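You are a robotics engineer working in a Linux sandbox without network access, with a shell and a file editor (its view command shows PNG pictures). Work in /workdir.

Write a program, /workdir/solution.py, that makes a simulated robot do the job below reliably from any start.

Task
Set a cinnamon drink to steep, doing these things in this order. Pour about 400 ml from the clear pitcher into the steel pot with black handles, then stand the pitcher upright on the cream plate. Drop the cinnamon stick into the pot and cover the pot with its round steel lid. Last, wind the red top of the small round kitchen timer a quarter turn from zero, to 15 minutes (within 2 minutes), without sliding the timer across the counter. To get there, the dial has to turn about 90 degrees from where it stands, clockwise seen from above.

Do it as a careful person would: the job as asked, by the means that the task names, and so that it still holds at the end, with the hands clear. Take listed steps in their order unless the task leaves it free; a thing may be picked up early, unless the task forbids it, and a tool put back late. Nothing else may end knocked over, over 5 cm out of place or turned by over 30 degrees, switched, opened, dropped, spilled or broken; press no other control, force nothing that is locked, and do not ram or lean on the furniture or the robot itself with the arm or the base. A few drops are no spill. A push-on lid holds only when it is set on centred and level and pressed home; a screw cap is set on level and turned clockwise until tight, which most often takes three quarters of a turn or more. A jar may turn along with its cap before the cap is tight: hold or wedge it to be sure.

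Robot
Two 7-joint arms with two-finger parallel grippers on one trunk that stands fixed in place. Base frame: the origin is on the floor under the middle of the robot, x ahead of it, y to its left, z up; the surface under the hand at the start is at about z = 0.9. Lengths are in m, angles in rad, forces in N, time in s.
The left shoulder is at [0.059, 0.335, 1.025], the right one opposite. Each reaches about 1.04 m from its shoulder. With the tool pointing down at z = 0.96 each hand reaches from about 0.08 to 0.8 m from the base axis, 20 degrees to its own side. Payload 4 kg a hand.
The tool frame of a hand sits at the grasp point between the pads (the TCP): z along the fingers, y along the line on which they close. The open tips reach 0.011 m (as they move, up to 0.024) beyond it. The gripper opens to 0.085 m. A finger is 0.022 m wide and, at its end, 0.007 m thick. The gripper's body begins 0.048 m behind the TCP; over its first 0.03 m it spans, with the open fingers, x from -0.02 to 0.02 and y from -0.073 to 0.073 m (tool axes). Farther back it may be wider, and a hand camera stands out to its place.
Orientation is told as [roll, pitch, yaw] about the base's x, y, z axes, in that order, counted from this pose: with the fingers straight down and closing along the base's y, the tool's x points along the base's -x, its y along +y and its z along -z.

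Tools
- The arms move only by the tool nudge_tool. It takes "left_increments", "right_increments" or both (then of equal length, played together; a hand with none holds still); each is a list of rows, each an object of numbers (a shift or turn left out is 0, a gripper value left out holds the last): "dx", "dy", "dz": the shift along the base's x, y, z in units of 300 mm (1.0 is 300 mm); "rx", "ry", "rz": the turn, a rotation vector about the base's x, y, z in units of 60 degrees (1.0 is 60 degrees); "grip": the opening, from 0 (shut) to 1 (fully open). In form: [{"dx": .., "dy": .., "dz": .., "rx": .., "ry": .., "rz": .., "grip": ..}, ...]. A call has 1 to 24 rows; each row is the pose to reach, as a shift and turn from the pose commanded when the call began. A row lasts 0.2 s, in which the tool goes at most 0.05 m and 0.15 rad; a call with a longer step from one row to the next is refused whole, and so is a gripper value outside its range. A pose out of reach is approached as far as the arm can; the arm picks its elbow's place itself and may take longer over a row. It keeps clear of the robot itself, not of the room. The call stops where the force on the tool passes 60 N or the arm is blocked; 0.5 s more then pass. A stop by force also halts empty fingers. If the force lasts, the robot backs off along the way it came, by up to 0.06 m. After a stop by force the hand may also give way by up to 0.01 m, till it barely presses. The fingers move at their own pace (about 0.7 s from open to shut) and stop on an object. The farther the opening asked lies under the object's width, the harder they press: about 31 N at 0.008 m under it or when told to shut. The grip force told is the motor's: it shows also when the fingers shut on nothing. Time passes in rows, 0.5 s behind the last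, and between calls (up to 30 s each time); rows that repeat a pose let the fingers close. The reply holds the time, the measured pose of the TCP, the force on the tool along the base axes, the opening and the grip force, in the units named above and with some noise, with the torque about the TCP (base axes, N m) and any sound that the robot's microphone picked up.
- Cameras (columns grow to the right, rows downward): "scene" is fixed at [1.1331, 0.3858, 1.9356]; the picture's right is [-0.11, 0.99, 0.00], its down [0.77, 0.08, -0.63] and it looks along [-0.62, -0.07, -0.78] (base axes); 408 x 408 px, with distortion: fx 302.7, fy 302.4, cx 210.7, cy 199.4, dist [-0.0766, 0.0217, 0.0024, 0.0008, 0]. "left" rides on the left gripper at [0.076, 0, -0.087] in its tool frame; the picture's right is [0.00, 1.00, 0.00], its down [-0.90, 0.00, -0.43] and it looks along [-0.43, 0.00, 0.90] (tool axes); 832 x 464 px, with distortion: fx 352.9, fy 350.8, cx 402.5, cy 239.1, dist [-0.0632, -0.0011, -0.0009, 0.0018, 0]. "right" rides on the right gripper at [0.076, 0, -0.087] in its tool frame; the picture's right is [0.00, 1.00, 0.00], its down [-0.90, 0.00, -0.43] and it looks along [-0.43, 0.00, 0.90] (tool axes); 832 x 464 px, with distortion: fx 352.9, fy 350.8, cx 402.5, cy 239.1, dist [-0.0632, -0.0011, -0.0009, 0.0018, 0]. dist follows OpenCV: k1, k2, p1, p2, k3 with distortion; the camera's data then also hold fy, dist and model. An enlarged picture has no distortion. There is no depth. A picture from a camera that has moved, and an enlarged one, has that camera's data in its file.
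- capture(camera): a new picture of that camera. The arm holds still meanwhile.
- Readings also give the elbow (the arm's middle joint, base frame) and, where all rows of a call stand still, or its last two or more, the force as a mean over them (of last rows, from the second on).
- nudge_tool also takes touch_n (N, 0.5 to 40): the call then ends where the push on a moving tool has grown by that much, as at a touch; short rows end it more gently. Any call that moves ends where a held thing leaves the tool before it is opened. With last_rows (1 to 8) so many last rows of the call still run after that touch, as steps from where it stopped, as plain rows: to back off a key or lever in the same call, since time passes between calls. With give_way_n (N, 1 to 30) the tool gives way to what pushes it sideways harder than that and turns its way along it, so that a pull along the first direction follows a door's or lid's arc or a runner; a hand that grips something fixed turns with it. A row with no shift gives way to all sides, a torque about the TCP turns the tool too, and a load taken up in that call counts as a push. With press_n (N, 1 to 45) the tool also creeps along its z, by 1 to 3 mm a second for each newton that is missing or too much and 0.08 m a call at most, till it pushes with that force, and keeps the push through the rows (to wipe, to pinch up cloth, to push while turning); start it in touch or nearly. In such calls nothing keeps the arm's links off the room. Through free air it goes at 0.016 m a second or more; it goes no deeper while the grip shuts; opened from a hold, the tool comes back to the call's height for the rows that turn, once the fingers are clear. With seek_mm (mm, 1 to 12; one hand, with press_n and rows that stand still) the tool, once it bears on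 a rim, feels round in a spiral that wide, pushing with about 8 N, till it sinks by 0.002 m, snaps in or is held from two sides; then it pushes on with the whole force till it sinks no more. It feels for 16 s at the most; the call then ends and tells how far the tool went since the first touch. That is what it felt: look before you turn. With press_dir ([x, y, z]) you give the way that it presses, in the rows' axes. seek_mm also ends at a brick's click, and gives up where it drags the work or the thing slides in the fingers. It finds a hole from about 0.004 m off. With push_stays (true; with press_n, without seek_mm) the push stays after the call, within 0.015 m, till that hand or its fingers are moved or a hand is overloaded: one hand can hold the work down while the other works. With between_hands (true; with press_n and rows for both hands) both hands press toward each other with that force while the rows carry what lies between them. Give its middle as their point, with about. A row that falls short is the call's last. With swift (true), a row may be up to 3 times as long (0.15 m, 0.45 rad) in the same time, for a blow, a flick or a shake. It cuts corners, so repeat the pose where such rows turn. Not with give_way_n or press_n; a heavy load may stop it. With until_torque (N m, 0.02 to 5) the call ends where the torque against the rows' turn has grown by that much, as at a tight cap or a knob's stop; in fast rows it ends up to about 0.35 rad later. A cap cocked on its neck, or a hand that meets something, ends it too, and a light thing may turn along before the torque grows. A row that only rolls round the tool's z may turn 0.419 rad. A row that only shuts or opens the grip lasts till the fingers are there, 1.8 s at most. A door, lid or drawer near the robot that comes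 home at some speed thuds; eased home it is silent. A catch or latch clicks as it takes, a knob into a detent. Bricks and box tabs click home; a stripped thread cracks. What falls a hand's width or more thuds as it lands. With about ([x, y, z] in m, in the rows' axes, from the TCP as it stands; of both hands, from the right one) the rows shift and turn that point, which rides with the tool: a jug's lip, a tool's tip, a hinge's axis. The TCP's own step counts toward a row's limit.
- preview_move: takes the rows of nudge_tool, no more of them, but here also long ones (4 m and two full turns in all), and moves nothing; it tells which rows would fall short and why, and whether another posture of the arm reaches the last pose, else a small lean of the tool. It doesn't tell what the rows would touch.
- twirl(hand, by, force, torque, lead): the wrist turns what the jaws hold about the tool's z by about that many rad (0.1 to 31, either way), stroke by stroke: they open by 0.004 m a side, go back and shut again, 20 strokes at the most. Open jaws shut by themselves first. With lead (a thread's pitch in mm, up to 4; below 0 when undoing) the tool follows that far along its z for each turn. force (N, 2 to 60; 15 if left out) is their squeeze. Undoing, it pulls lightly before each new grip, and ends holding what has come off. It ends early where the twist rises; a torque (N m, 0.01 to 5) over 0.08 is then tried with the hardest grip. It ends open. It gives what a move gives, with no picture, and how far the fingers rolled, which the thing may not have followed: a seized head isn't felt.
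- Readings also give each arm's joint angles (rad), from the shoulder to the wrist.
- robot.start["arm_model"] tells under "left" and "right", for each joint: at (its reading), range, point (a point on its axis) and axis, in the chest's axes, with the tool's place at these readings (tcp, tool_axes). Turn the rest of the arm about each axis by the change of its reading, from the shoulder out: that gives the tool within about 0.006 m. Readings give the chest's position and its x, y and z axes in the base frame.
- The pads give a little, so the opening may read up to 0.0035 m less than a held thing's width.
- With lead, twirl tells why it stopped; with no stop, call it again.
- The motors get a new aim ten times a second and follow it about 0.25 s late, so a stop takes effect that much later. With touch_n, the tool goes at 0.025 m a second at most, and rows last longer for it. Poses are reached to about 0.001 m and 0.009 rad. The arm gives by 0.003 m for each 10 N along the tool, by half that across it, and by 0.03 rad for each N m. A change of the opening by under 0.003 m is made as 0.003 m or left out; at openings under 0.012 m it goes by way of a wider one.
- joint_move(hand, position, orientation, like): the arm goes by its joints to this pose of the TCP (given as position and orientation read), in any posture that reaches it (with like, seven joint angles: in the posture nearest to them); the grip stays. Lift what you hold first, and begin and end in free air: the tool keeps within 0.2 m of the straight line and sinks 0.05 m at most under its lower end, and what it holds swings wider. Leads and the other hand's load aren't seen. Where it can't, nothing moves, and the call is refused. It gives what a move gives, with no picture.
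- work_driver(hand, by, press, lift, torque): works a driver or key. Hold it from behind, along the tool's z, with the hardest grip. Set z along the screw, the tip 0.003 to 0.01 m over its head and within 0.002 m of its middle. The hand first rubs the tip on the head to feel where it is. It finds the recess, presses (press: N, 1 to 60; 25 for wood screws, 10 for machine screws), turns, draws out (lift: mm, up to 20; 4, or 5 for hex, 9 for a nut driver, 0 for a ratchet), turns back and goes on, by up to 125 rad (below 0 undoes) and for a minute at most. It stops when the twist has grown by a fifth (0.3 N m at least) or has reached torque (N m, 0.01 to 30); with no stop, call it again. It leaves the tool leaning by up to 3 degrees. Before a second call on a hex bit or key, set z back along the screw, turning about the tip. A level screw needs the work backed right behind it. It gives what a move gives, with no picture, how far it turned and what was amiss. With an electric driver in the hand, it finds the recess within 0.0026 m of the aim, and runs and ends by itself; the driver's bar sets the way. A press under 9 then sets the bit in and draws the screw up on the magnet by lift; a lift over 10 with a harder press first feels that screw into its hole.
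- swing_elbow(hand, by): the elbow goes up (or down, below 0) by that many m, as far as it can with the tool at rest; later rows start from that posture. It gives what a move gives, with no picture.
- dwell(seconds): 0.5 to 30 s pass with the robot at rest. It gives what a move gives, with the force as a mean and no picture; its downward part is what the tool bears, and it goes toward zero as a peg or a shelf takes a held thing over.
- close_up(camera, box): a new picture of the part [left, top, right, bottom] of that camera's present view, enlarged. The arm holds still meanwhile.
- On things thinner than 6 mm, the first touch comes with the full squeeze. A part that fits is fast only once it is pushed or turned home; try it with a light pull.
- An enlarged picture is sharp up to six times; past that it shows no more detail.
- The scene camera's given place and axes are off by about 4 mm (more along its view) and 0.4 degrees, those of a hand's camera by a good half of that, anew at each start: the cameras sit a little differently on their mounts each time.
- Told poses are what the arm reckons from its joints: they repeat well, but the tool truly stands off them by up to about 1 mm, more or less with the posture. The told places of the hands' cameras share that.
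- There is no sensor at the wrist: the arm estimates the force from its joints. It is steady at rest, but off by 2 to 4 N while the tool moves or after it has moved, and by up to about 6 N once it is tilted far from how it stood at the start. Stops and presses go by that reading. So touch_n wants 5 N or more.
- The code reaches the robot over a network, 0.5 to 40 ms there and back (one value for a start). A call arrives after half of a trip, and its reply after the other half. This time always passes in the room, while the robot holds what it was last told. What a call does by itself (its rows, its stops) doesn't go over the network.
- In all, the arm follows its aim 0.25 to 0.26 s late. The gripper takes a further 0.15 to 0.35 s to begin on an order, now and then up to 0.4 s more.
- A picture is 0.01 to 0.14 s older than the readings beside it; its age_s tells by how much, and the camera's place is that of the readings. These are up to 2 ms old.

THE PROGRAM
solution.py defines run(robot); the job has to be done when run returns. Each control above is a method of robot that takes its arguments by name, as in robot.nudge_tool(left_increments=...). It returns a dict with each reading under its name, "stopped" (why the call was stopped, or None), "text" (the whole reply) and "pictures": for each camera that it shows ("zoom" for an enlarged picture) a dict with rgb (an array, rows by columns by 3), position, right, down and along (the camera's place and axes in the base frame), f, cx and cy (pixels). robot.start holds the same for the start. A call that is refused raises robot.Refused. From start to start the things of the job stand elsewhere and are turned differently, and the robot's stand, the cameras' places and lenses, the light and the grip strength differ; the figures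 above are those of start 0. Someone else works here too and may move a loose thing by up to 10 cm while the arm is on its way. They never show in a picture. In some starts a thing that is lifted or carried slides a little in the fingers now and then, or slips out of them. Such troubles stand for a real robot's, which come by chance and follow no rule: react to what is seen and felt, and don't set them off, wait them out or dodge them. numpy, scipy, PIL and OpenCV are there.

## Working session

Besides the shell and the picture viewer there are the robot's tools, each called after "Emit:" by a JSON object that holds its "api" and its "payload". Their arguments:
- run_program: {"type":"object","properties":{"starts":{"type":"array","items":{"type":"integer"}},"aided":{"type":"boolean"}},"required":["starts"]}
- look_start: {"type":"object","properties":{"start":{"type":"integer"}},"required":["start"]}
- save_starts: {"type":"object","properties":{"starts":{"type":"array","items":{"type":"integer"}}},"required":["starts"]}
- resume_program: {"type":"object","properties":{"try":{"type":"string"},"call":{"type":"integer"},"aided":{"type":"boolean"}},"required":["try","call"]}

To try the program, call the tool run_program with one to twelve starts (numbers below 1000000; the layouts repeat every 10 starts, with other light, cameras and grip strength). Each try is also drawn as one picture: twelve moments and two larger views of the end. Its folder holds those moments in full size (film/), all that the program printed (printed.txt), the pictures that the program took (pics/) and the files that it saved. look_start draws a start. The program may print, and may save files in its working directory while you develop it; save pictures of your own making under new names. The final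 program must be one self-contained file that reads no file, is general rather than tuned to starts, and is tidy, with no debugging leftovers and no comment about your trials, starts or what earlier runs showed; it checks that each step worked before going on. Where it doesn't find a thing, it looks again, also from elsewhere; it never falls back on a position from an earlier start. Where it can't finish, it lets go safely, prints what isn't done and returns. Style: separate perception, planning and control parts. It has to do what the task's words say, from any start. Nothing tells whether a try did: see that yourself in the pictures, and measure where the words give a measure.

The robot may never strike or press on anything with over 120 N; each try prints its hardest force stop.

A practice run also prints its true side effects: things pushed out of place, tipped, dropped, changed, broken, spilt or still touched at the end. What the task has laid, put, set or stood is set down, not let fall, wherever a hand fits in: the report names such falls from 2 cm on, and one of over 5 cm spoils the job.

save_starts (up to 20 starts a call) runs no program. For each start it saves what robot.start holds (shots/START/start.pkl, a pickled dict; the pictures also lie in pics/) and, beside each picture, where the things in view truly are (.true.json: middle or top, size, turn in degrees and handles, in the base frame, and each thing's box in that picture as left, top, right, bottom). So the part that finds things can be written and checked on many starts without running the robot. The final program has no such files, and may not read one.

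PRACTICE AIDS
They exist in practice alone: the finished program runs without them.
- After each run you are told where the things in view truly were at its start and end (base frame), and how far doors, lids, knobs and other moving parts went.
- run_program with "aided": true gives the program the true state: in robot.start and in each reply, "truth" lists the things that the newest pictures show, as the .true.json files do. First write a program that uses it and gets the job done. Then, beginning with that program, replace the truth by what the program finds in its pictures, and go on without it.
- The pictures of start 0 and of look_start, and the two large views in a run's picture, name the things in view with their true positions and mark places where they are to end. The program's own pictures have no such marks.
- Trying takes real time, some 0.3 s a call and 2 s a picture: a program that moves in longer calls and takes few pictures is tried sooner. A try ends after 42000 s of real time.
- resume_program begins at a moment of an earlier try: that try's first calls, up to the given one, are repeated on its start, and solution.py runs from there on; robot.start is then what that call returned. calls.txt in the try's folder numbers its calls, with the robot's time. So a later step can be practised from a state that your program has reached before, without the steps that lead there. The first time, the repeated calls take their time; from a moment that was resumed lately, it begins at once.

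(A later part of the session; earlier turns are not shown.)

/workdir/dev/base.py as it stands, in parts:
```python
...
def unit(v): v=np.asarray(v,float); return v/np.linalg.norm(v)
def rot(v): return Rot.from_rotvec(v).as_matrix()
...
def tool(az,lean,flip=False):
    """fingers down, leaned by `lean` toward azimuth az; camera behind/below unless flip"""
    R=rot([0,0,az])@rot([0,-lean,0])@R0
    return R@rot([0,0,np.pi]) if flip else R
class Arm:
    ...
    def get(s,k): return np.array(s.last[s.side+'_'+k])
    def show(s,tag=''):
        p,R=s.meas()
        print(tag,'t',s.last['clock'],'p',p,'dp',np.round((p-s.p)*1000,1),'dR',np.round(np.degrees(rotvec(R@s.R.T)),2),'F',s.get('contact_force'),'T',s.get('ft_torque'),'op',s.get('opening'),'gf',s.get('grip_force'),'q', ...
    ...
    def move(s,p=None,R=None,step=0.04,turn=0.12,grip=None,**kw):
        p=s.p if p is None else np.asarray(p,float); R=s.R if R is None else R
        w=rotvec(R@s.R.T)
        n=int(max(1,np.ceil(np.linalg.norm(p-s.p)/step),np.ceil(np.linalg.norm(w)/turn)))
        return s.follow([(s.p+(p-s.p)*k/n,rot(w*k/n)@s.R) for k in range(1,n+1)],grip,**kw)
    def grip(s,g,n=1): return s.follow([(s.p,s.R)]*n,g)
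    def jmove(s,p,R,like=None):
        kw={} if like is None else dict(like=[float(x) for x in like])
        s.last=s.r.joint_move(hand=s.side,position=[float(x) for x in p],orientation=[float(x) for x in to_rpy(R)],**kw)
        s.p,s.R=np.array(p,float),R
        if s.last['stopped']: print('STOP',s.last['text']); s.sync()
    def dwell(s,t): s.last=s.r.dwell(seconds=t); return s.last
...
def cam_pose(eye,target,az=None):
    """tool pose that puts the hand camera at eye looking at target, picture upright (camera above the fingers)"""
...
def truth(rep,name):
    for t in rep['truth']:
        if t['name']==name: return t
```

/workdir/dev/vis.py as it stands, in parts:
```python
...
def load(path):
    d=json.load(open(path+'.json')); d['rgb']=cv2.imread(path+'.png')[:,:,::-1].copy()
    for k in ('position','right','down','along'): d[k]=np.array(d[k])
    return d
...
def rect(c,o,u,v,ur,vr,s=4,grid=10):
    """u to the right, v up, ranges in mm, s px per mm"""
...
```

Emit:
{"api": "run_program", "payload": {"starts": [6]}}

```text
start 6: the program crashed; ended at 0 s after 1 calls; force stops 0; side effects: none; picture: runs/003_start6/film.png
truly, at the start (base frame, m): plastic pitcher middle [0.349, 0.115, 1.0], turned -2.0 degrees; steel pot middle [0.547, 0.451, 0.954], turned 98.0 degrees; plastic plate middle [0.58, 0.152, 0.909], turned 100.0 degrees; cinnamon stick middle [0.29, -0.01, 0.905], turned 156.0 degrees; steel pot lid middle [0.666, -0.17, 0.919], turned 2.0 degrees; dial middle [0.323, -0.162, 0.948], turned to 0.0 degrees (shut 0.0, open 355.0); kitchen timer middle [0.323, -0.162, 0.917], turned -52.0 degrees
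truly, at the end (base frame, m): plastic pitcher middle [0.349, 0.115, 1.0], turned -2.0 degrees; steel pot middle [0.547, 0.451, 0.954], turned 98.0 degrees; plastic plate middle [0.58, 0.152, 0.909], turned 100.0 degrees; cinnamon stick middle [0.29, -0.01, 0.905], turned 156.0 degrees; steel pot lid middle [0.666, -0.17, 0.919], turned 2.0 degrees; dial middle [0.323, -0.162, 0.948], turned to 0.0 degrees (shut 0.0, open 355.0); kitchen timer middle [0.323, -0.162, 0.917], turned -52.0 degrees
truly, parts that move: dial turns from 0 (shut) to 355 (open) degrees: 0 at the start, 0 to 0 on the way, 0 at the end
Traceback (most recent call last):
  File "solution.py", line 71, in run
    L.jmove(p+[0,0,.05],R); L.move(p); L.show('L')
    ~~~~~~~^^^^^^^^^^^^^^^
  File "solution.py", line 45, in jmove
    s.last=s.r.joint_move(hand=s.side,position=[float(x) for x in p],orientation=[float(x) for x in to_rpy(R)],**kw)
           ~~~~~~~~~~~~~~^^^^^^^^^^^^^^^^^^^^^^^^^^^^^^^^^^^^^^^^^^^^^^^^^^^^^^^^^^^^^^^^^^^^^^^^^^^^^^^^^^^^^^^^^^^
Refused: it found no way there; nothing moved
```

```bash
cd /workdir; cat > dev/kin.py <<'E'
def skew(a): return np.array([[0,-a[2],a[1]],[a[2],0,-a[0]],[-a[1],a[0],0.]])
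class Kin:
    def __init__(s,start,side):
        m=start['arm_model'][side]; c=np.array(start['chest position']); A=np.array(start['chest axes']).T
        s.at=np.array(m['at']); s.lo,s.hi=np.array(m['range']).T
        s.pt=np.array(m['point'])@A.T+c; s.ax=np.array([unit(a) for a in np.array(m['axis'])@A.T])
        s.tcp=A@np.array(m['tcp'])+c; s.R=Rot.from_matrix(A@np.array(m['tool_axes']).T).as_matrix()
        s.K=np.array([skew(a) for a in s.ax]); s.K2=s.K@s.K
    def fk(s,q):
        q=np.atleast_2d(q); n=len(q); d=q-s.at
        R=np.tile(np.eye(3),(n,1,1)); t=np.zeros((n,3)); P=np.zeros((n,7,3)); A=np.zeros((n,7,3))
        for i in range(7):
            P[:,i]=R@s.pt[i]+t; A[:,i]=R@s.ax[i]
            E=np.eye(3)+np.sin(d[:,i])[:,None,None]*s.K[i]+(1-np.cos(d[:,i]))[:,None,None]*s.K2[i]
            R=R@E; t=P[:,i]-R@s.pt[i]
        return R@s.tcp+t,R@s.R,P,A
    def err(s,q,p,R):
        tp,tR,P,A=s.fk(q)
        e=np.concatenate([p-tp,0.3*Rot.from_matrix(R@tR.transpose(0,2,1)).as_rotvec()],1)
        J=np.concatenate([np.cross(A,tp[:,None]-P),0.3*A],2).transpose(0,2,1)
        return e,J
    def ik(s,q,p,R,n=30,margin=0.05):
        q=np.atleast_2d(q).copy()
        for k in range(n):
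            e,J=s.err(q,p,R)
            dq=(J.transpose(0,2,1)@np.linalg.solve(J@J.transpose(0,2,1)+1e-4*np.eye(6),e[...,None]))[...,0]
            dq*=np.minimum(1,0.4/np.abs(dq).max(1).clip(1e-9))[:,None]
            q=np.clip(q+dq,s.lo+margin,s.hi-margin)
        return q,np.linalg.norm(s.err(q,p,R)[0],axis=1)
    def best(s,p,R,near=None,n=200):
        q=np.random.default_rng(0).uniform(s.lo,s.hi,(n,7))
        q,e=s.ik(q,p,R,50); q=q[e<1e-3]
        if not len(q): return None
        m=np.minimum(q-s.lo,s.hi-q).min(1); el=s.fk(q)[2][:,3,2]
        sc=np.minimum(m,0.5)+np.minimum(el,1.35)*2
        if near is not None: sc-=0.05*np.abs(q-near).sum(1)
        return q[sc.argmax()]
E
cat > dev/t.py <<'E'
exec(open('dev/base.py').read()); exec(open('dev/kin.py').read())
d=pickle.load(open('shots/6/start.pkl','rb'))
np.set_printoptions(precision=4,suppress=True)
for side in('left','right'):
  K=Kin(d,side); print(K.at)
  p,R,P,A=K.fk(np.zeros(7)); print(p,R,P,A,sep='\n')
K=Kin(d,'left')
print(K.fk([1.473, -1.094, 1.88, 2.014, -0.422, 1.333, 2.035])[:2])
t=time.time(); print(K.best(np.array([.4,.3,1.1]),tool(0,0,True)),time.time()-t)
for i in (0,1,2,4,5,6,7,8,9,10,12,15,17):
    d=pickle.load(open(f'shots/{i}/start.pkl','rb')); print(i,d['left_joint angles'],d['right_joint angles'],d['left_orientation'],d['right_orientation'])
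E
python3 dev/t.py
```

```text
[ 1.0947 -0.1148  0.8782  1.3711  0.0918  1.8425  2.9486]
[[0.0599 0.3284 2.0693]]
[[[-1.     -0.0001  0.0001]
  [ 0.0001 -1.     -0.0001]
  [ 0.0001 -0.0001  1.    ]]]
[[[0.0599 0.3298 0.8962]
  [0.0598 0.3352 1.0246]
  [0.0599 0.3415 1.235 ]
  [0.0598 0.3352 1.4453]
  [0.0598 0.3288 1.6538]
  [0.0598 0.3286 1.7598]
  [0.0598 0.3284 1.9273]]]
[[[ 0.      0.     -1.    ]
  [ 0.0001  1.      0.    ]
  [-0.0001 -0.      1.    ]
  [ 0.0001  1.      0.0001]
  [ 0.0001 -0.0001  1.    ]
  [ 0.0002  1.      0.0001]
  [ 0.0001 -0.0001  1.    ]]]
[ 0.9151  0.3726  0.2536  0.8379 -0.1014  1.9377  2.4265]
[[ 0.0598 -0.3288  2.0692]]
[[[-1.     -0.0001  0.0001]
  [ 0.0001 -1.      0.    ]
  [ 0.0001  0.      1.    ]]]
[[[ 0.0597 -0.3302  0.8962]
  [ 0.0597 -0.3356  1.0246]
  [ 0.0598 -0.3419  1.235 ]
  [ 0.0597 -0.3356  1.4454]
  [ 0.0597 -0.3292  1.6538]
  [ 0.0598 -0.329   1.7597]
  [ 0.0598 -0.3288  1.9271]]]
[[[ 0.      0.      1.    ]
  [ 0.0002  1.      0.    ]
  [-0.     -0.     -1.    ]
  [ 0.0002  1.     -0.0001]
  [-0.0001 -0.     -1.    ]
  [ 0.0002  1.     -0.0001]
  [-0.0001 -0.     -1.    ]]]
(array([[0.335 , 0.3356, 1.0803]]), array([[[ 0.0003, -0.9983,  0.0591],
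        [-0.0317, -0.0591, -0.9977],
        [ 0.9995, -0.0016, -0.0317]]]))
[ 1.3474  0.3063  1.6651  1.642  -0.3051  1.5311  0.3346] 0.0451197624206543
0 [-0.101, -0.003, 0.185, 1.307, 0.002, 1.838, -2.857] [0.866, 0.476, 0.031, 0.667, -0.016, 1.997, 2.299] [0.0, 0.0, 0.0] [0.002, -0.002, 0.0]
1 [-0.445, -0.063, -0.01, 1.365, 0.0, 1.841, -2.705] [1.883, -0.41, 1.257, 1.307, 0.415, 1.936, 2.646] [0.0, 0.002, -0.002] [0.004, 0.0, 0.0]
2 [1.759, -0.41, 1.044, 1.393, 0.379, 1.939, 2.531] [0.915, 0.374, 0.251, 0.838, -0.101, 1.937, 2.426] [0.0, 0.0, -0.002] [0.004, 0.002, 0.0]
4 [-0.103, -0.01, 0.19, 1.312, 0.002, 1.838, -2.847] [0.833, 0.45, -0.003, 0.712, 0.002, 1.979, 2.306] [0.0, 0.0, -0.002] [0.002, 0.0, 0.0]
5 [-0.298, -0.031, 0.054, 1.335, 0.002, 1.84, -2.787] [0.817, 0.431, -0.014, 0.744, 0.007, 1.967, 2.316] [0.0, 0.002, -0.002] [0.0, 0.0, 0.0]
6 [1.094, -0.115, 0.878, 1.372, 0.093, 1.843, 2.948] [0.915, 0.374, 0.253, 0.838, -0.101, 1.937, 2.426] [0.0, 0.0, -0.002] [0.003, 0.0, 0.0]
7 [-0.276, -0.031, 0.072, 1.333, 0.002, 1.838, -2.794] [1.363, 0.251, 1.84, 1.307, -0.257, 1.89, -2.74] [0.0, 0.0, 0.0] [0.0, -0.002, 0.0]
8 [-0.586, -0.082, -0.08, 1.381, -0.007, 1.843, -2.637] [0.904, 0.56, -0.005, 0.527, 0.003, 2.051, 2.236] [0.0, 0.0, 0.0] [0.003, -0.002, 0.0]
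9 [-0.476, -0.086, 0.019, 1.386, 0.002, 1.843, -2.646] [0.862, 0.494, -0.002, 0.639, 0.0, 2.009, 2.279] [-0.002, 0.002, -0.002] [0.0, 0.0, 0.0]
10 [-0.867, -0.138, -0.613, 1.311, -0.084, 1.943, -2.911] [0.902, 0.56, -0.005, 0.527, 0.003, 2.051, 2.236] [0.0, 0.002, -0.002] [0.004, -0.002, 0.0]
12 [1.602, -0.363, 0.976, 1.276, 0.34, 2.053, 2.642] [0.82, 0.417, 0.012, 0.766, -0.005, 1.958, 2.33] [0.003, 0.0, 0.002] [0.0, 0.0, 0.0]
15 [-1.429, -0.244, -0.859, 1.286, -0.204, 2.009, -2.644] [0.84, 0.447, 0.014, 0.717, -0.007, 1.977, 2.313] [0.0, 0.0, 0.0] [0.0, 0.0, 0.0]
17 [-0.869, -0.232, -0.365, 1.377, -0.091, 1.977, -2.667] [-1.211, 0.471, -1.801, 1.567, 0.459, 1.677, 2.578] [0.0, -0.001, 0.002] [0.002, 0.0, 0.002]
```

```bash
cd /workdir; cat >> dev/kin.py <<'E'
def goto(A,p,R):
    if not hasattr(A,'K'): A.K=Kin(A.r.start,A.side)
    q=A.K.best(np.array(p),R,A.get('joint angles'))
    print('goto',np.round(p,3),None if q is None else np.round(q,2))
    try: A.jmove(p,R,q); A.show(' ->')
    except A.r.Refused as e: print('REFUSED',e); return False
    return True
E
cat > dev/e1.py <<'E'
def zoom(robot,side,P,half):
    c=robot.capture(camera=side)['pictures'][side]
    Q=np.array(P)-c['position']; z=Q@c['along']; u=c['cx']+c['f']*(Q@c['right'])/z; v=c['cy']+c['f']*(Q@c['down'])/z
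    h=half/z*c['f']
    robot.close_up(camera=side,box=[int(u-h*1.79),int(v-h),int(u+h*1.79),int(v+h)])
def run(robot):
    L=Arm(robot,'left'); Rr=Arm(robot,'right')
    goto(Rr,[0.35,-0.35,1.25],tool(0,0,True))
    goto(L,[0.4,0.4,1.25],tool(0,0,True))
    c=np.array([0.349,0.115,1.0])
    p,R=cam_pose(np.array([0.33,0.115,1.40]),c,az=0)
    goto(L,p,R)
    zoom(robot,'left',c+[-0.02,0,.1],0.065)
    p,R=cam_pose(np.array([0.33,0.42,1.12]),c)
    goto(L,p+[0,0,.2],R); L.move(p); L.show('L')
    zoom(robot,'left',c+[0,0,.06],0.06)
    zoom(robot,'left',c+[0,0,-.05],0.06)
    zoom(robot,'left',[0.666,-0.17,0.92],0.06)
    L.move(p+[0,0,.2])
    # timer and lid from the side
    t=np.array([0.323,-0.162,0.94])
    p,R=cam_pose(np.array([0.40,-0.40,1.10]),t)
    goto(Rr,p+[0,0,.1],R); Rr.move(p); Rr.show()
    zoom(robot,'right',t,0.045)
    Rr.move(p+[0,0,.1])
    t=np.array([0.666,-0.17,0.93])
    p,R=cam_pose(np.array([0.45,-0.30,1.09]),t)
    goto(Rr,p+[0,0,.1],R); Rr.move(p); Rr.show()
    zoom(robot,'right',t,0.04)
E
cat dev/base.py dev/kin.py dev/e1.py > solution.py
```

```text
(no output)
```

Emit:
{"api": "run_program", "payload": {"starts": [6], "aided": true}}

```text
start 6: the program ran to its end; ended at 50 s after 23 calls; force stops 0; side effects: none; picture: runs/004_start6/film.png
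truly, at the start (base frame, m): plastic pitcher middle [0.349, 0.115, 1.0], turned -2.0 degrees; steel pot middle [0.547, 0.451, 0.954], turned 98.0 degrees; plastic plate middle [0.58, 0.152, 0.909], turned 100.0 degrees; cinnamon stick middle [0.29, -0.01, 0.905], turned 156.0 degrees; steel pot lid middle [0.666, -0.17, 0.919], turned 2.0 degrees; dial middle [0.323, -0.162, 0.948], turned to 0.0 degrees (shut 0.0, open 355.0); kitchen timer middle [0.323, -0.162, 0.917], turned -52.0 degrees
truly, at the end (base frame, m): plastic pitcher middle [0.349, 0.115, 1.0], turned -2.0 degrees; steel pot middle [0.547, 0.451, 0.954], turned 98.0 degrees; plastic plate middle [0.58, 0.152, 0.909], turned 100.0 degrees; cinnamon stick middle [0.29, -0.01, 0.905], turned 156.0 degrees; steel pot lid middle [0.666, -0.17, 0.919], turned 2.0 degrees; dial middle [0.323, -0.162, 0.948], turned to 0.0 degrees (shut 0.0, open 355.0); kitchen timer middle [0.323, -0.162, 0.917], turned -52.0 degrees
truly, parts that move: dial turns from 0 (shut) to 355 (open) degrees: 0 at the start, 0 to 0 on the way, 0 at the end
goto [ 0.35 -0.35  1.25] [ 0.25 -0.01  0.32  1.21  0.    1.94  0.07]
 -> t 7.6 p [ 0.35   -0.3503  1.2499] dp [ 0.  -0.3 -0.1] dR [-0.11 -0.    0.02] F [ 2.3 -0.5 -0.4] T [ 0.13  0.43 -0.2 ] op 0.0853 gf 0.1 q [ 0.379 -0.019  0.44   1.218  0.01   1.941  0.065] stop None
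goto [0.4  0.4  1.25] [ 0.54  0.17  0.98  1.08 -0.15  1.97  0.38]
 -> t 15.7 p [0.3999 0.3997 1.2498] dp [-0.1 -0.3 -0.2] dR [-0.06  0.23 -0.09] F [ 2.5 -1.1  0. ] T [0.04 0.3  0.  ] op 0.0853 gf 0.0 q [ 0.51   0.162  0.942  1.075 -0.143  1.97   0.372] stop None
goto [0.304 0.115 1.287] [-0.28 -0.27 -0.9   1.3   0.08  1.61 -0.63]
 -> t 21.1 p [0.3042 0.1154 1.2871] dp [-0.3  0.4 -0.2] dR [-0.2   0.06 -0.2 ] F [ 0.  -2.5 -0.3] T [0.31 0.13 0.06] op 0.0853 gf 0.1 q [-0.251 -0.267 -0.885  1.3    0.086  1.613 -0.635] stop None
goto [0.336 0.328 1.251] [-1.69  0.9  -1.5   1.83 -0.73  1.48  1.79]
 -> t 28.9 p [0.3356 0.3283 1.2506] dp [-0.1  0.5  0. ] dR [ 0.03  0.25 -0.23] F [ 4.6 -2.4  0.3] T [ 0.3  -0.48 -0.68] op 0.0853 gf 0.0 q [-1.693  0.918 -1.513  1.831 -0.723  1.475  1.775] stop None
L t 30.6 p [0.3353 0.3276 1.0506] dp [-0.4 -0.2  0. ] dR [-0.09  0.25 -0.29] F [ 4.1 -3.2  1.7] T [ 0.36 -0.37 -0.59] op 0.0853 gf 0.1 q [-1.573  1.244 -1.185  2.002 -0.412  1.269  2.094] stop None
goto [ 0.376 -0.327  1.114] [ 1.85 -1.05  1.88  1.63 -0.37  1.67  1.89]
 -> t 38.1 p [ 0.3764 -0.3263  1.1138] dp [ 0.1  0.3 -0.2] dR [-0.15  0.02 -0.12] F [ 2.9 -0.5  0.2] T [0.09 0.07 0.19] op 0.0853 gf 0.1 q [ 1.838 -1.105  1.805  1.63  -0.321  1.637  1.815] stop None
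 t 39.4 p [ 0.3762 -0.3262  1.0136] dp [-0.1  0.4 -0.4] dR [ 0.03  0.04 -0.07] F [ 3.5 -0.2 -1.5] T [0.29 0.09 0.38] op 0.0853 gf 0.0 q [ 1.866 -1.258  1.927  1.686 -0.173  1.539  1.943] stop None
goto [ 0.516 -0.26   1.104] None
 -> t 49.2 p [ 0.5163 -0.26    1.1044] dp [-0.1  0.1  0.1] dR [ 0.06 -0.17 -0.3 ] F [ 3.2 -0.5 -1.7] T [ 0.38 -0.02 -0.06] op 0.0853 gf 0.1 q [-0.904  0.293 -0.569  2.524  0.983 -1.112 -0.213] stop None
 t 50.3 p [ 0.516  -0.2603  1.0904] dp [-0.4 -0.2 86.1] dR [0.   0.06 0.16] F [ 3.3  0.4 -2.2] T [ 0.5  -0.13 -0.03] op 0.0853 gf 0.1 q [-1.197  0.496 -1.     2.529  0.855 -0.932  0.04 ] stop None
```

```bash
cd /workdir; ls runs/004_start6/pics/*zoom.png; cat > dev/t.py <<'E'
import sys,glob; sys.path.insert(0,'dev')
from vis import *
z=[load(p[:-4]) for p in sorted(glob.glob('runs/004_start6/pics/*zoom.png'))]
a=np.radians(-2); u=np.array([-np.cos(a),-np.sin(a),0]); c=np.array([0.349,0.115,0.9])
top=rect(z[1],c,u,[0,0,1],(-80,120),(100,215),s=4); bot=rect(z[2],c,u,[0,0,1],(-80,120),(-15,100),s=4)
A=np.vstack([top,bot])
B=rect(z[0],c+[0,0,.2],u,np.cross([0,0,1],u),(-80,120),(-65,50+0.),s=4)
B2=rect(z[0],c+[0,0,.165],u,np.cross([0,0,1],u),(-80,120),(-57.5,57.5),s=4)
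cv2.imwrite('dev/o.png',np.hstack([A,np.vstack([B,B2])]))
t=np.array([0.323,-0.162,0.9]); d=t-z[4]['position']; d[2]=0; d/=np.linalg.norm(d); u=np.cross(d,[0,0,1])
T=rect(z[4],t,u,[0,0,1],(-50,50),(-25,85),s=5)
t=np.array([0.666,-0.17,0.9]); d=t-z[3]['position']; d[2]=0; d/=np.linalg.norm(d); u=np.cross(d,[0,0,1])
Ld=rect(z[3],t,u,[0,0,1],(-115,115),(-45,65),s=5)
cv2.imwrite('dev/o2.png',np.hstack([T,Ld]))
E
python3 dev/t.py
```

```text
runs/004_start6/pics/008_zoom.png
runs/004_start6/pics/013_zoom.png
runs/004_start6/pics/015_zoom.png
runs/004_start6/pics/017_zoom.png
runs/004_start6/pics/023_zoom.png
runs/004_start6/pics/029_zoom.png
```

View /workdir/dev/o.png

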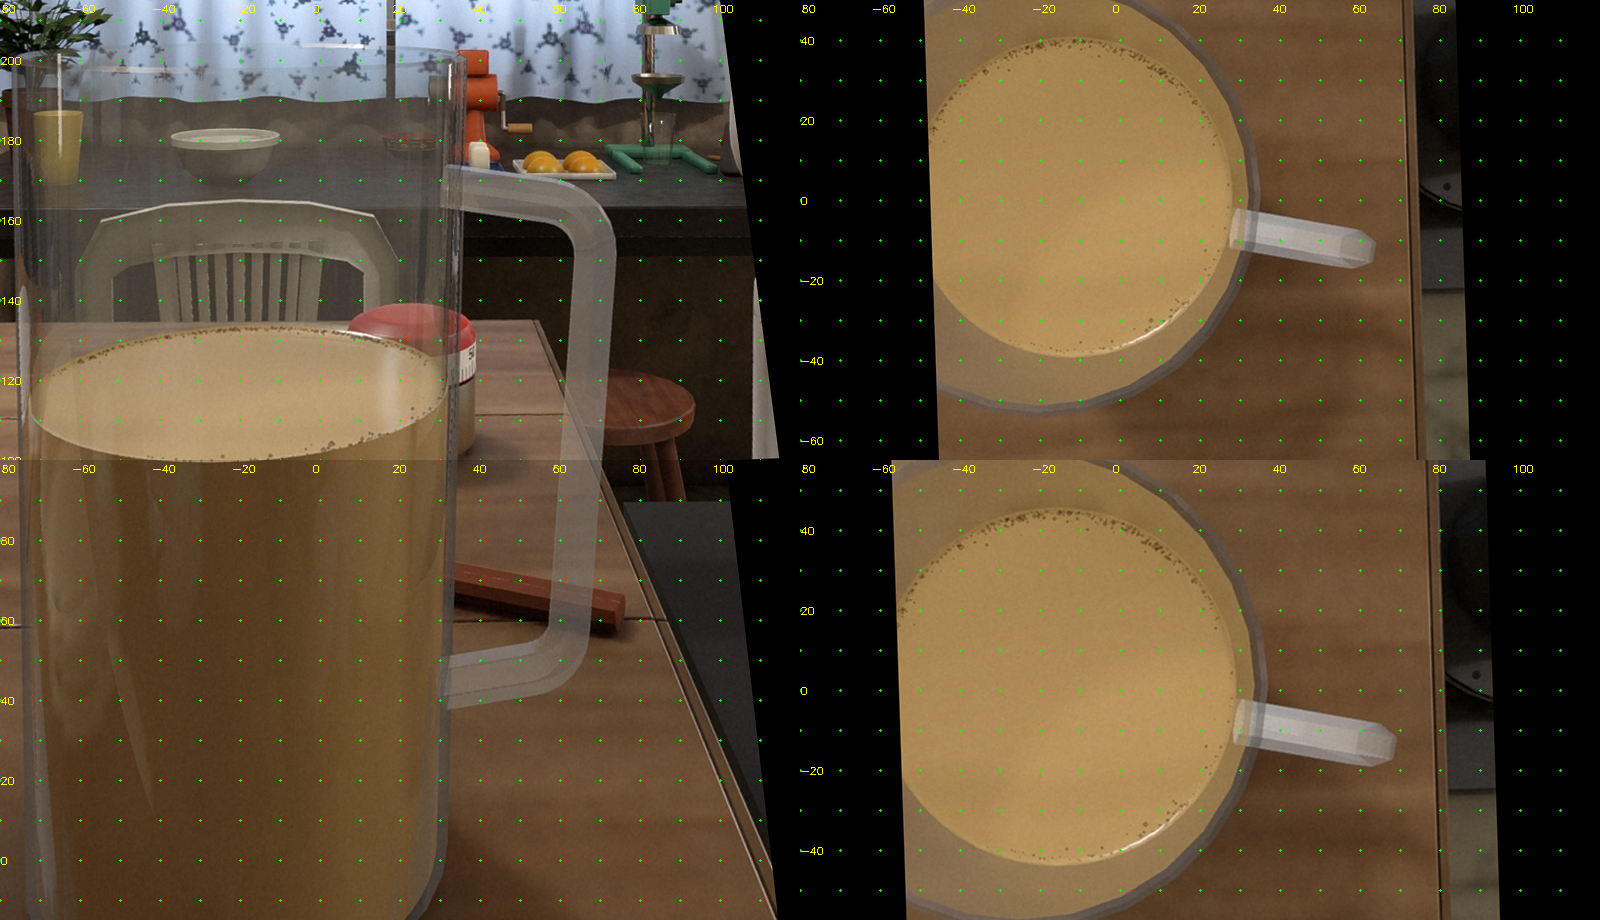

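View /workdir/dev/o2.png

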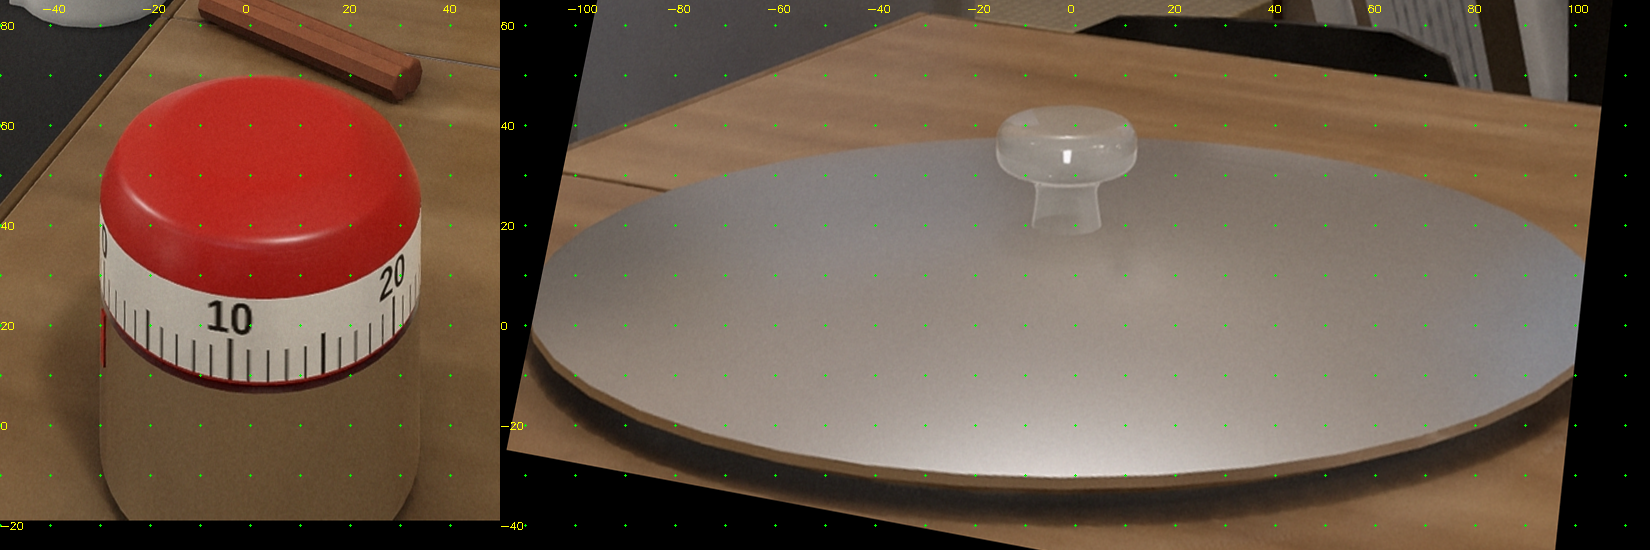

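```bash
cd /workdir; cat > dev/t.py <<'E'
import sys,glob; sys.path.insert(0,'dev')
from vis import *
z=[load(p[:-4]) for p in sorted(glob.glob('runs/004_start6/pics/*zoom.png'))]
a=np.radians(168); u=np.array([np.cos(a),np.sin(a),0]); c=np.array([0.3685,0.1125,0.9])
top=rect(z[1],c,u,[0,0,1],(-65,105),(100,210),s=4); bot=rect(z[2],c,u,[0,0,1],(-65,105),(-10,100),s=4)
cv2.imwrite('dev/o.png',np.vstack([top,bot]))
E
python3 dev/t.py
cat > dev/e1.py <<'E'
def run(robot):
    L=Arm(robot,'left'); Rr=Arm(robot,'right')
    goto(Rr,[0.35,-0.35,1.25],tool(0,0,True))
    a=np.radians(168); u=np.array([np.cos(a),np.sin(a),0]); c=np.array([0.3685,0.1125,0.9])
    goto(L,[0.4,0.3,1.25],tool(0,0,True))
    lean=0; r,h=0.079,0.155
    R=tool(a+np.pi,np.radians(lean),True); p=c+r*u+[0,0,h]
    goto(L,p-0.12*R[:,2],R); L.grip(0.5); robot.capture(camera='left')
    L.move(p,step=0.02,touch_n=10); L.show('at'); robot.capture(camera='left')
    L.grip(0); L.dwell(1); L.show('gripped'); robot.capture(camera='left')
    def tr():
        print(truth(robot.capture(camera='scene'),'plastic pitcher'))
    tr()
    L.move(p+[0,0,0.03],step=0.005); L.dwell(1); L.show('lifted'); tr(); robot.capture(camera='left')
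    L.dwell(5); L.show('lifted'); tr()
    L.move(p+[0,0,0.08],step=0.01); L.dwell(1); L.show('lifted'); tr(); robot.capture(camera='left')
    L.dwell(10); L.show('lifted'); tr()
    robot.close_up(camera='scene',box=[130,130,260,260])
E
cat dev/base.py dev/kin.py dev/e1.py > solution.py
```

```text
(no output)
```

View /workdir/dev/o.png

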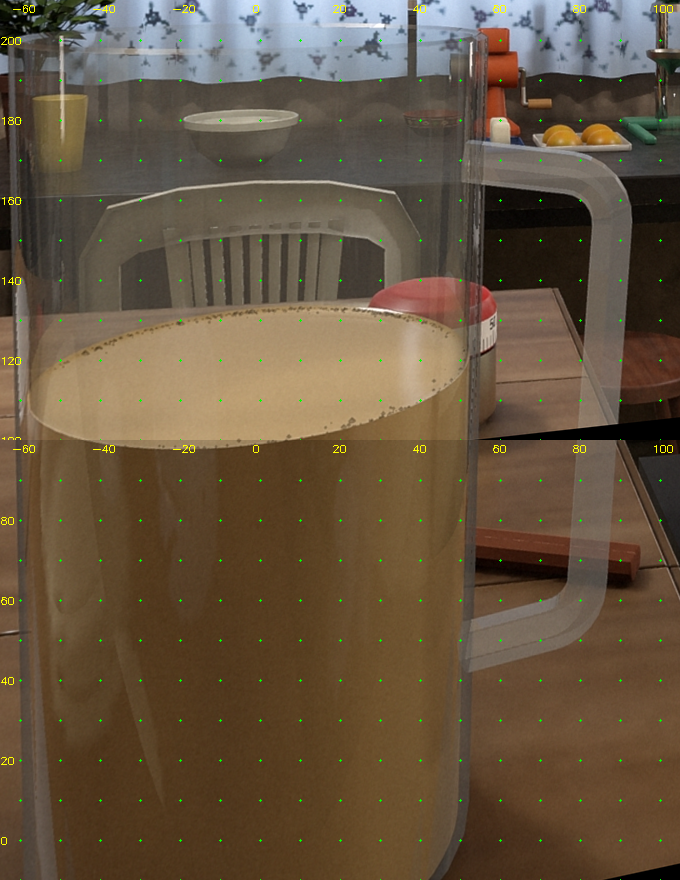

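Emit:
{"api": "run_program", "payload": {"starts": [6], "aided": true}}

```text
start 6: the program ran to its end; ended at 52 s after 24 calls; force stops 0; side effects: pitcher tipped; spilled 148 ml or g; pitcher is still touched; something was spilt; picture: runs/005_start6/film.png
truly, at the start (base frame, m): plastic pitcher middle [0.349, 0.115, 1.0], turned -2.0 degrees; steel pot middle [0.547, 0.451, 0.954], turned 98.0 degrees; plastic plate middle [0.58, 0.152, 0.909], turned 100.0 degrees; cinnamon stick middle [0.29, -0.01, 0.905], turned 156.0 degrees; steel pot lid middle [0.666, -0.17, 0.919], turned 2.0 degrees; dial middle [0.323, -0.162, 0.948], turned to 0.0 degrees (shut 0.0, open 355.0); kitchen timer middle [0.323, -0.162, 0.917], turned -52.0 degrees
truly, at the end (base frame, m): plastic pitcher middle [0.285, 0.127, 1.039], turned 9.0 degrees; steel pot middle [0.547, 0.451, 0.954], turned 98.0 degrees; plastic plate middle [0.58, 0.152, 0.909], turned 100.0 degrees; cinnamon stick middle [0.29, -0.01, 0.905], turned 156.0 degrees; steel pot lid middle [0.666, -0.17, 0.919], turned 2.0 degrees; dial middle [0.323, -0.162, 0.948], turned to 0.0 degrees (shut 0.0, open 355.0); kitchen timer middle [0.323, -0.162, 0.917], turned -52.0 degrees
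truly, parts that move: dial turns from 0 (shut) to 355 (open) degrees: 0 at the start, 0 to 0 on the way, 0 at the end
[ 0.379 -0.019  0.44   1.218  0.01   1.941  0.065] stop None
goto [0.4  0.3  1.25] [ 0.84  0.14  0.96  1.09 -0.13  1.96  0.07]
 -> t 16.6 p [0.3997 0.3    1.2497] dp [-0.3  0.  -0.3] dR [-0.06  0.11 -0.09] F [ 0.4  0.  -0.6] T [-0.06 -0.15 -0.04] op 0.0853 gf 0.0 q [ 0.822  0.14   0.939  1.096 -0.124  1.962  0.066] stop None
goto [0.291 0.129 1.175] [ 0.87 -0.02  0.16  1.46  0.    1.7  -0.5 ]
 -> t 19.3 p [0.2913 0.1288 1.1746] dp [ 0.1 -0.1 -0.4] dR [0.06 0.28 0.11] F [ 0.9  1.9 -1.4] T [-0.2   0.06 -0.08] op 0.0853 gf 0.1 q [ 1.065 -0.021  0.347  1.468  0.005  1.696 -0.51 ] stop None
at t 26.5 p [0.2913 0.1288 1.0553] dp [ 0.1 -0.1  0.3] dR [-0.05  0.3   0.22] F [1.5 0.2 0.3] T [-0.06  0.1  -0.11] op 0.0425 gf 0.1 q [ 1.028  0.     0.323  1.831 -0.003  1.314 -0.499] stop None
gripped t 29.4 p [0.2913 0.1289 1.0553] dp [ 0.1 -0.   0.3] dR [-0.05  0.3   0.22] F [0.8 0.9 0.9] T [-0.04  0.09  0.05] op 0.0107 gf 37.1 q [ 1.028  0.     0.323  1.831 -0.003  1.314 -0.499] stop None
{'name': 'plastic pitcher', 'centre': [0.349, 0.114, 1.0], 'size': [0.147, 0.11, 0.2], 'yaw': -1.0, 'tilt': 0, 'foot_top_z': [0.9, 1.1]}
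lifted t 32.9 p [0.2914 0.129  1.0855] dp [0.2 0.1 0.5] dR [0.06 0.28 0.22] F [ 1.1 -0.6 -4.8] T [ 0.08  0.15 -0.1 ] op 0.0107 gf 36.8 q [ 1.026 -0.016  0.314  1.747  0.002  1.414 -0.504] stop None
{'name': 'plastic pitcher', 'centre': [0.338, 0.116, 1.014], 'size': [0.147, 0.11, 0.2], 'yaw': -1.0, 'tilt': 16, 'foot_top_z': [0.895, 1.132]}
lifted t 38.4 p [0.2914 0.129  1.0855] dp [0.2 0.1 0.5] dR [0.06 0.28 0.11] F [ 1.1 -0.6 -4.7] T [ 0.07  0.11 -0.1 ] op 0.0107 gf 36.4 q [ 1.026 -0.016  0.314  1.747  0.002  1.414 -0.506] stop None
{'name': 'plastic pitcher', 'centre': [0.338, 0.116, 1.014], 'size': [0.147, 0.11, 0.2], 'yaw': -1.0, 'tilt': 16, 'foot_top_z': [0.895, 1.132]}
lifted t 41.7 p [0.2914 0.1291 1.1355] dp [0.2 0.2 0.5] dR [ 0.11 -0.02  0.11] F [ 0.7 -0.7 -8.3] T [ 0.06 -0.17  0.05] op 0.0107 gf 37.0 q [ 1.021 -0.028  0.3    1.6    0.01   1.569 -0.515] stop None
{'name': 'plastic pitcher', 'centre': [0.284, 0.127, 1.039], 'size': [0.147, 0.11, 0.2], 'yaw': 9.0, 'tilt': 63, 'foot_top_z': [0.921, 1.157]}
lifted t 52.3 p [0.2914 0.1291 1.1356] dp [0.2 0.2 0.6] dR [ 0.11 -0.02  0.11] F [ 0.7 -0.7 -7.8] T [ 0.07 -0.17  0.04] op 0.0107 gf 37.1 q [ 1.021 -0.028  0.3    1.599  0.01   1.569 -0.515] stop None
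{'name': 'plastic pitcher', 'centre': [0.285, 0.127, 1.039], 'size': [0.147, 0.11, 0.2], 'yaw': 9.0, 'tilt': 63, 'foot_top_z': [0.921, 1.158]}
```

```bash
cd /workdir; cat > dev/tile.py <<'E'
import sys,cv2,numpy as np
# tile.py out cols width files...
out,cols,w=sys.argv[1],int(sys.argv[2]),int(sys.argv[3])
ims=[cv2.imread(f) for f in sys.argv[4:]]
h=max(int(m.shape[0]*w/m.shape[1]) for m in ims if m.shape[1]>m.shape[0]) if any(m.shape[1]>m.shape[0] for m in ims) else w
T=[]
for m,f in zip(ims,sys.argv[4:]):
    s=min(w/m.shape[1],h/m.shape[0]); m=cv2.resize(m,None,fx=s,fy=s,interpolation=cv2.INTER_AREA if s<1 else cv2.INTER_CUBIC)
    t=np.zeros((h,w,3),np.uint8); t[:m.shape[0],:m.shape[1]]=m[:h,:w]; cv2.putText(t,f.split('/')[-1][:-4],(3,14),0,0.45,(0,255,0),1); T.append(t)
while len(T)%cols: T.append(T[0]*0)
cv2.imwrite(out,np.vstack([np.hstack(T[k:k+cols]) for k in range(0,len(T),cols)]))
E
ls runs/005_start6/pics/ | grep png | tr '\n' ' '; python3 dev/tile.py dev/o.png 2 600 $(ls runs/005_start6/pics/*left.png | tail -3) runs/005_start6/pics/*zoom.png
```

```text
000_left.png 000_right.png 000_scene.png 007_left.png 010_left.png 013_left.png 014_scene.png 017_scene.png 018_left.png 021_scene.png 024_scene.png 025_left.png 028_scene.png 029_zoom.png 
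```

View /workdir/dev/o.png

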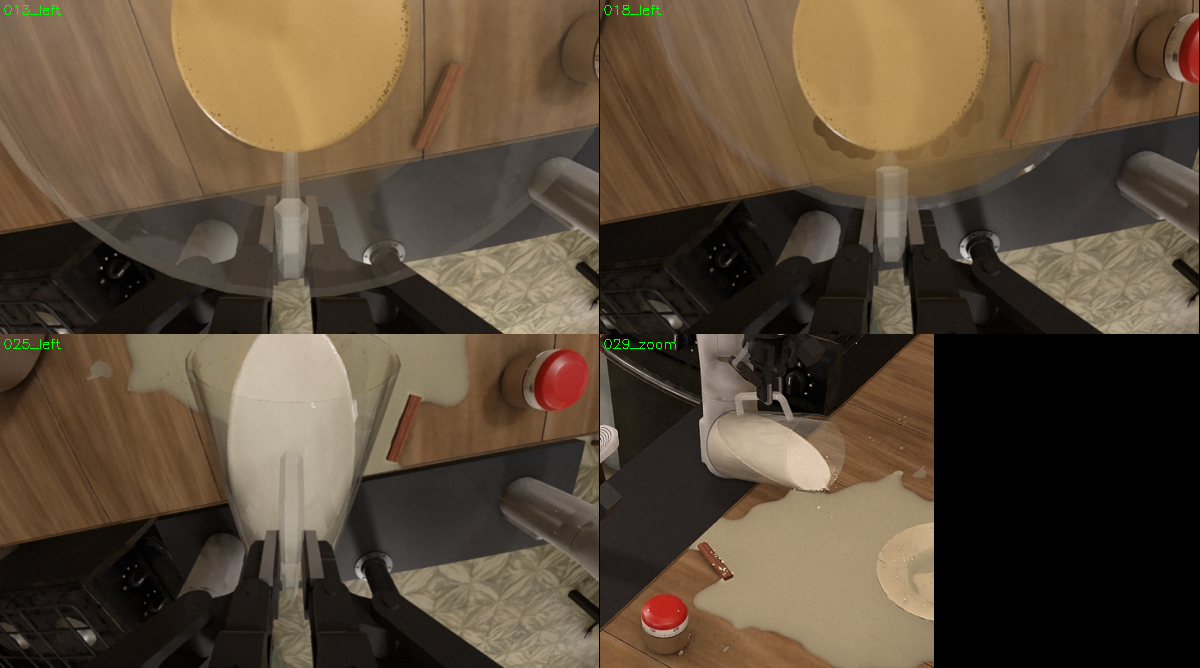

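```bash
cd /workdir; cat > dev/e1.py <<'E'
def pitcher(robot):
    t=truth(robot.capture(camera='scene'),'plastic pitcher'); y=np.radians(t['yaw'])
    c=np.array([*t['centre'][:2],0.9])+rot([0,0,y])@[0.0195,-0.002,0]
    return c,y+np.radians(170)
def brief(robot,tag):
    t=truth(robot.capture(camera='scene'),'plastic pitcher'); print('   ',tag,t['centre'],t['yaw'],'tilt',t['tilt'],t['foot_top_z'])
def test(robot,A,p,R,op,back=0.08,lift=0.025):
    if not goto(A,p-back*R[:,2]+[0,0,0.05],R): return
    A.grip(op); A.move(p-back*R[:,2])
    A.move(p,step=0.02,touch_n=10); robot.capture(camera=A.side)
    A.grip(0); A.dwell(1); A.show('gripped'); brief(robot,'gripped'); robot.capture(camera=A.side)
    A.move(p+[0,0,lift],step=0.005); A.dwell(1); A.show('lifted'); brief(robot,'lifted'); robot.capture(camera=A.side)
    A.dwell(5); brief(robot,'5s')
    A.move(p,step=0.005); A.grip(op,3); brief(robot,'released'); A.move(p-back*R[:,2],step=0.02); A.move(A.p+[0,0,0.12])
def run(robot):
    L=Arm(robot,'left')
    goto(L,[0.4,0.4,1.25],tool(0,0,True))
    print('RIM'); c,a=pitcher(robot); print(c,np.degrees(a))
    b=a+np.radians(60); u=np.array([np.cos(b),np.sin(b),0])
    test(robot,L,c+0.0535*u+[0,0,0.186],tool(b-np.pi/2,0,True),0.3)
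    c,a=pitcher(robot); u=np.array([np.cos(a),np.sin(a),0])
    print('BEHIND'); goto(L,c+0.2*u+[0,0,0.33],tool(a+np.pi,np.radians(45),True))
    test(robot,L,c+0.082*u+[0,0,0.13],tool(a+np.pi,np.radians(80),True),0.5)
    c,a=pitcher(robot); u=np.array([np.cos(a),np.sin(a),0])
    print('LOOP')
    test(robot,L,c+0.086*u+[0,0,0.135],tool(a-np.pi/2,np.radians(70),True),0.3)
E
cat dev/base.py dev/kin.py dev/e1.py > solution.py
```

```text
(no output)
```

Emit:
{"api": "run_program", "payload": {"starts": [9], "aided": true}}

```text
start 9: the program ran to its end; ended at 97 s after 65 calls; force stops 0; side effects: none; picture: runs/006_start9/film.png
truly, at the start (base frame, m): plastic pitcher middle [0.413, 0.39, 1.0], turned -86.0 degrees; steel pot middle [0.525, 0.843, 0.954], turned 11.0 degrees; plastic plate middle [0.607, 0.311, 0.909], turned 94.0 degrees; cinnamon stick middle [0.395, 0.155, 0.905], turned 97.0 degrees; steel pot lid middle [0.672, 0.05, 0.919], turned 65.0 degrees; dial middle [0.35, 0.016, 0.948], turned to 0.0 degrees (shut 0.0, open 355.0); kitchen timer middle [0.35, 0.016, 0.917], turned 27.0 degrees
truly, at the end (base frame, m): plastic pitcher middle [0.413, 0.367, 1.0], turned -102.0 degrees; steel pot middle [0.525, 0.843, 0.954], turned 11.0 degrees; plastic plate middle [0.607, 0.311, 0.909], turned 94.0 degrees; cinnamon stick middle [0.395, 0.155, 0.905], turned 97.0 degrees; steel pot lid middle [0.672, 0.05, 0.919], turned 65.0 degrees; dial middle [0.35, 0.016, 0.948], turned to 0.0 degrees (shut 0.0, open 355.0); kitchen timer middle [0.35, 0.016, 0.917], turned 27.0 degrees
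truly, parts that move: dial turns from 0 (shut) to 355 (open) degrees: 0 at the start, 0 to 0 on the way, 0 at the end
ne
gripped t 21.5 p [0.3692 0.4012 1.0855] dp [ 0.1 -0.7 -0.5] dR [-0.54 -0.74 -0.39] F [ 1.6 -1.4  0.1] T [-0.24 -0.42  0.03] op 0.0046 gf 23.0 q [-0.211  0.009  0.031  1.723 -0.012  1.401 -0.691] stop None
    gripped [0.411, 0.391, 1.0] -86.0 tilt 0 [0.9, 1.1]
lifted t 24.7 p [0.3693 0.4025 1.1112] dp [0.2 0.6 0.2] dR [ 0.07  0.09 -0.22] F [ -0.6   0.4 -11.2] T [ 0.17  0.16 -0.04] op 0.0046 gf 23.0 q [-0.204  0.009  0.03   1.641  0.     1.494 -0.705] stop None
    lifted [0.408, 0.394, 1.024] -85.0 tilt 2 [0.92, 1.128]
    5s [0.408, 0.394, 1.024] -85.0 tilt 3 [0.92, 1.128]
    released [0.406, 0.395, 1.0] -85.0 tilt 0 [0.9, 1.1]
BEHIND
goto [0.423 0.575 1.23 ] None
REFUSED it found no way there; nothing moved
goto [0.42  0.536 1.094] None
 -> t 44.8 p [0.4193 0.5359 1.0938] dp [-0.4  0.3 -0.1] dR [0.3  0.02 0.03] F [-0.8 -1.3 -0.3] T [-0.37  0.3  -0.12] op 0.0251 gf 0.1 q [-1.297  1.244 -1.232  0.951 -0.218  2.053  1.745] stop None
gripped t 54.0 p [0.4128 0.4576 1.0303] dp [-0.1  0.5  0.3] dR [-0.11 -0.06 -0.09] F [-2.1 -0.3  0.7] T [-0.27  0.34  0.03] op 0.0 gf 19.0 q [-1.354  1.267 -1.213  1.326 -0.168  1.74   1.864] stop None
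    gripped [0.409, 0.369, 1.0] -104.0 tilt 0 [0.9, 1.1]
lifted t 57.1 p [0.4126 0.4574 1.0546] dp [-0.3  0.3 -0.4] dR [-0.11 -0.06 -0.09] F [-1.6 -0.8 -0.4] T [-0.31  0.35 -0.14] op 0.0 gf 18.8 q [-1.356  1.232 -1.232  1.312 -0.199  1.761  1.834] stop None
    lifted [0.409, 0.369, 1.0] -104.0 tilt 0 [0.9, 1.1]
    5s [0.409, 0.369, 1.0] -104.0 tilt 0 [0.9, 1.1]
    released [0.409, 0.369, 1.0] -104.0 tilt 0 [0.9, 1.1]
LOOP
goto [0.369 0.46  1.112] [-2.53  0.38 -1.4   2.27 -1.01  1.09  2.19]
 -> t 73.6 p [0.368  0.4596 1.1123] dp [-0.6 -0.1 -0.1] dR [-0.27 -0.03  0.23] F [-2.9 -1.2  0. ] T [ 0.   -0.02  0.24] op 0.0429 gf 0.0 q [-2.538  0.379 -1.403  2.271 -1.012  1.091  2.192] stop None
gripped t 82.2 p [0.4373 0.4276 1.035 ] dp [-0.  -1.5 -0. ] dR [-1.    0.34 -0.2 ] F [-4.5 -3.1  0.2] T [-0.63 -0.06  0.26] op 0.011 gf 24.5 q [-1.983  0.651 -1.25   2.416 -1.384  0.571  2.578] stop None
    gripped [0.415, 0.367, 1.0] -105.0 tilt 0 [0.9, 1.1]
lifted t 85.6 p [0.4368 0.4296 1.0604] dp [-0.5  0.5  0.4] dR [ 0.21 -0.11 -0.03] F [ -2.9  -1.3 -11.8] T [ 0.53 -0.47  0.3 ] op 0.0144 gf 25.0 q [-2.066  0.555 -1.309  2.381 -1.314  0.651  2.452] stop None
    lifted [0.418, 0.376, 1.012] -105.0 tilt 12 [0.897, 1.126]
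    5s [0.418, 0.377, 1.012] -105.0 tilt 12 [0.897, 1.126]
    released [0.413, 0.367, 1.0] -102.0 tilt 0 [0.9, 1.101]
```

```bash
cd /workdir; head -8 runs/006_start9/printed.txt | cut -c1-250; python3 dev/tile.py dev/o.png 3 520 $(ls runs/006_start9/pics/*left.png | tail -9)
```

```text
goto [0.4  0.4  1.25] [-0.19  0.13  0.02  1.05 -0.    1.95  0.21]
 -> t 9.0 p [0.3999 0.3998 1.25  ] dp [-0.1 -0.2  0. ] dR [-0.11 -0.11  0.21] F [-0.1 -1.1 -0.1] T [ 0.   -0.05  0.02] op 0.0851 gf 0.1 q [-0.234  0.133 -0.033  1.054  0.003  1.953  0.199] stop None
RIM
[0.41236512 0.37040799 0.9       ] 84.0
goto [0.369 0.402 1.216] [-0.26  0.03 -0.03  1.28  0.    1.83 -0.71]
 -> t 12.4 p [0.369  0.4019 1.2166] dp [-0.1  0.   0.6] dR [-0.19 -0.07 -0.17] F [ 0.   0.9 -0.5] T [-0.18  0.   -0.08] op 0.0851 gf 0.0 q [-0.206  0.031  0.033  1.281 -0.005  1.831 -0.702] stop None
gripped t 21.5 p [0.3692 0.4012 1.0855] dp [ 0.1 -0.7 -0.5] dR [-0.54 -0.74 -0.39] F [ 1.6 -1.4  0.1] T [-0.24 -0.42  0.03] op 0.0046 gf 23.0 q [-0.211  0.009  0.031  1.723 -0.012  1.401 -0.691] stop None
    gripped [0.411, 0.391, 1.0] -86.0 tilt 0 [0.9, 1.1]
```

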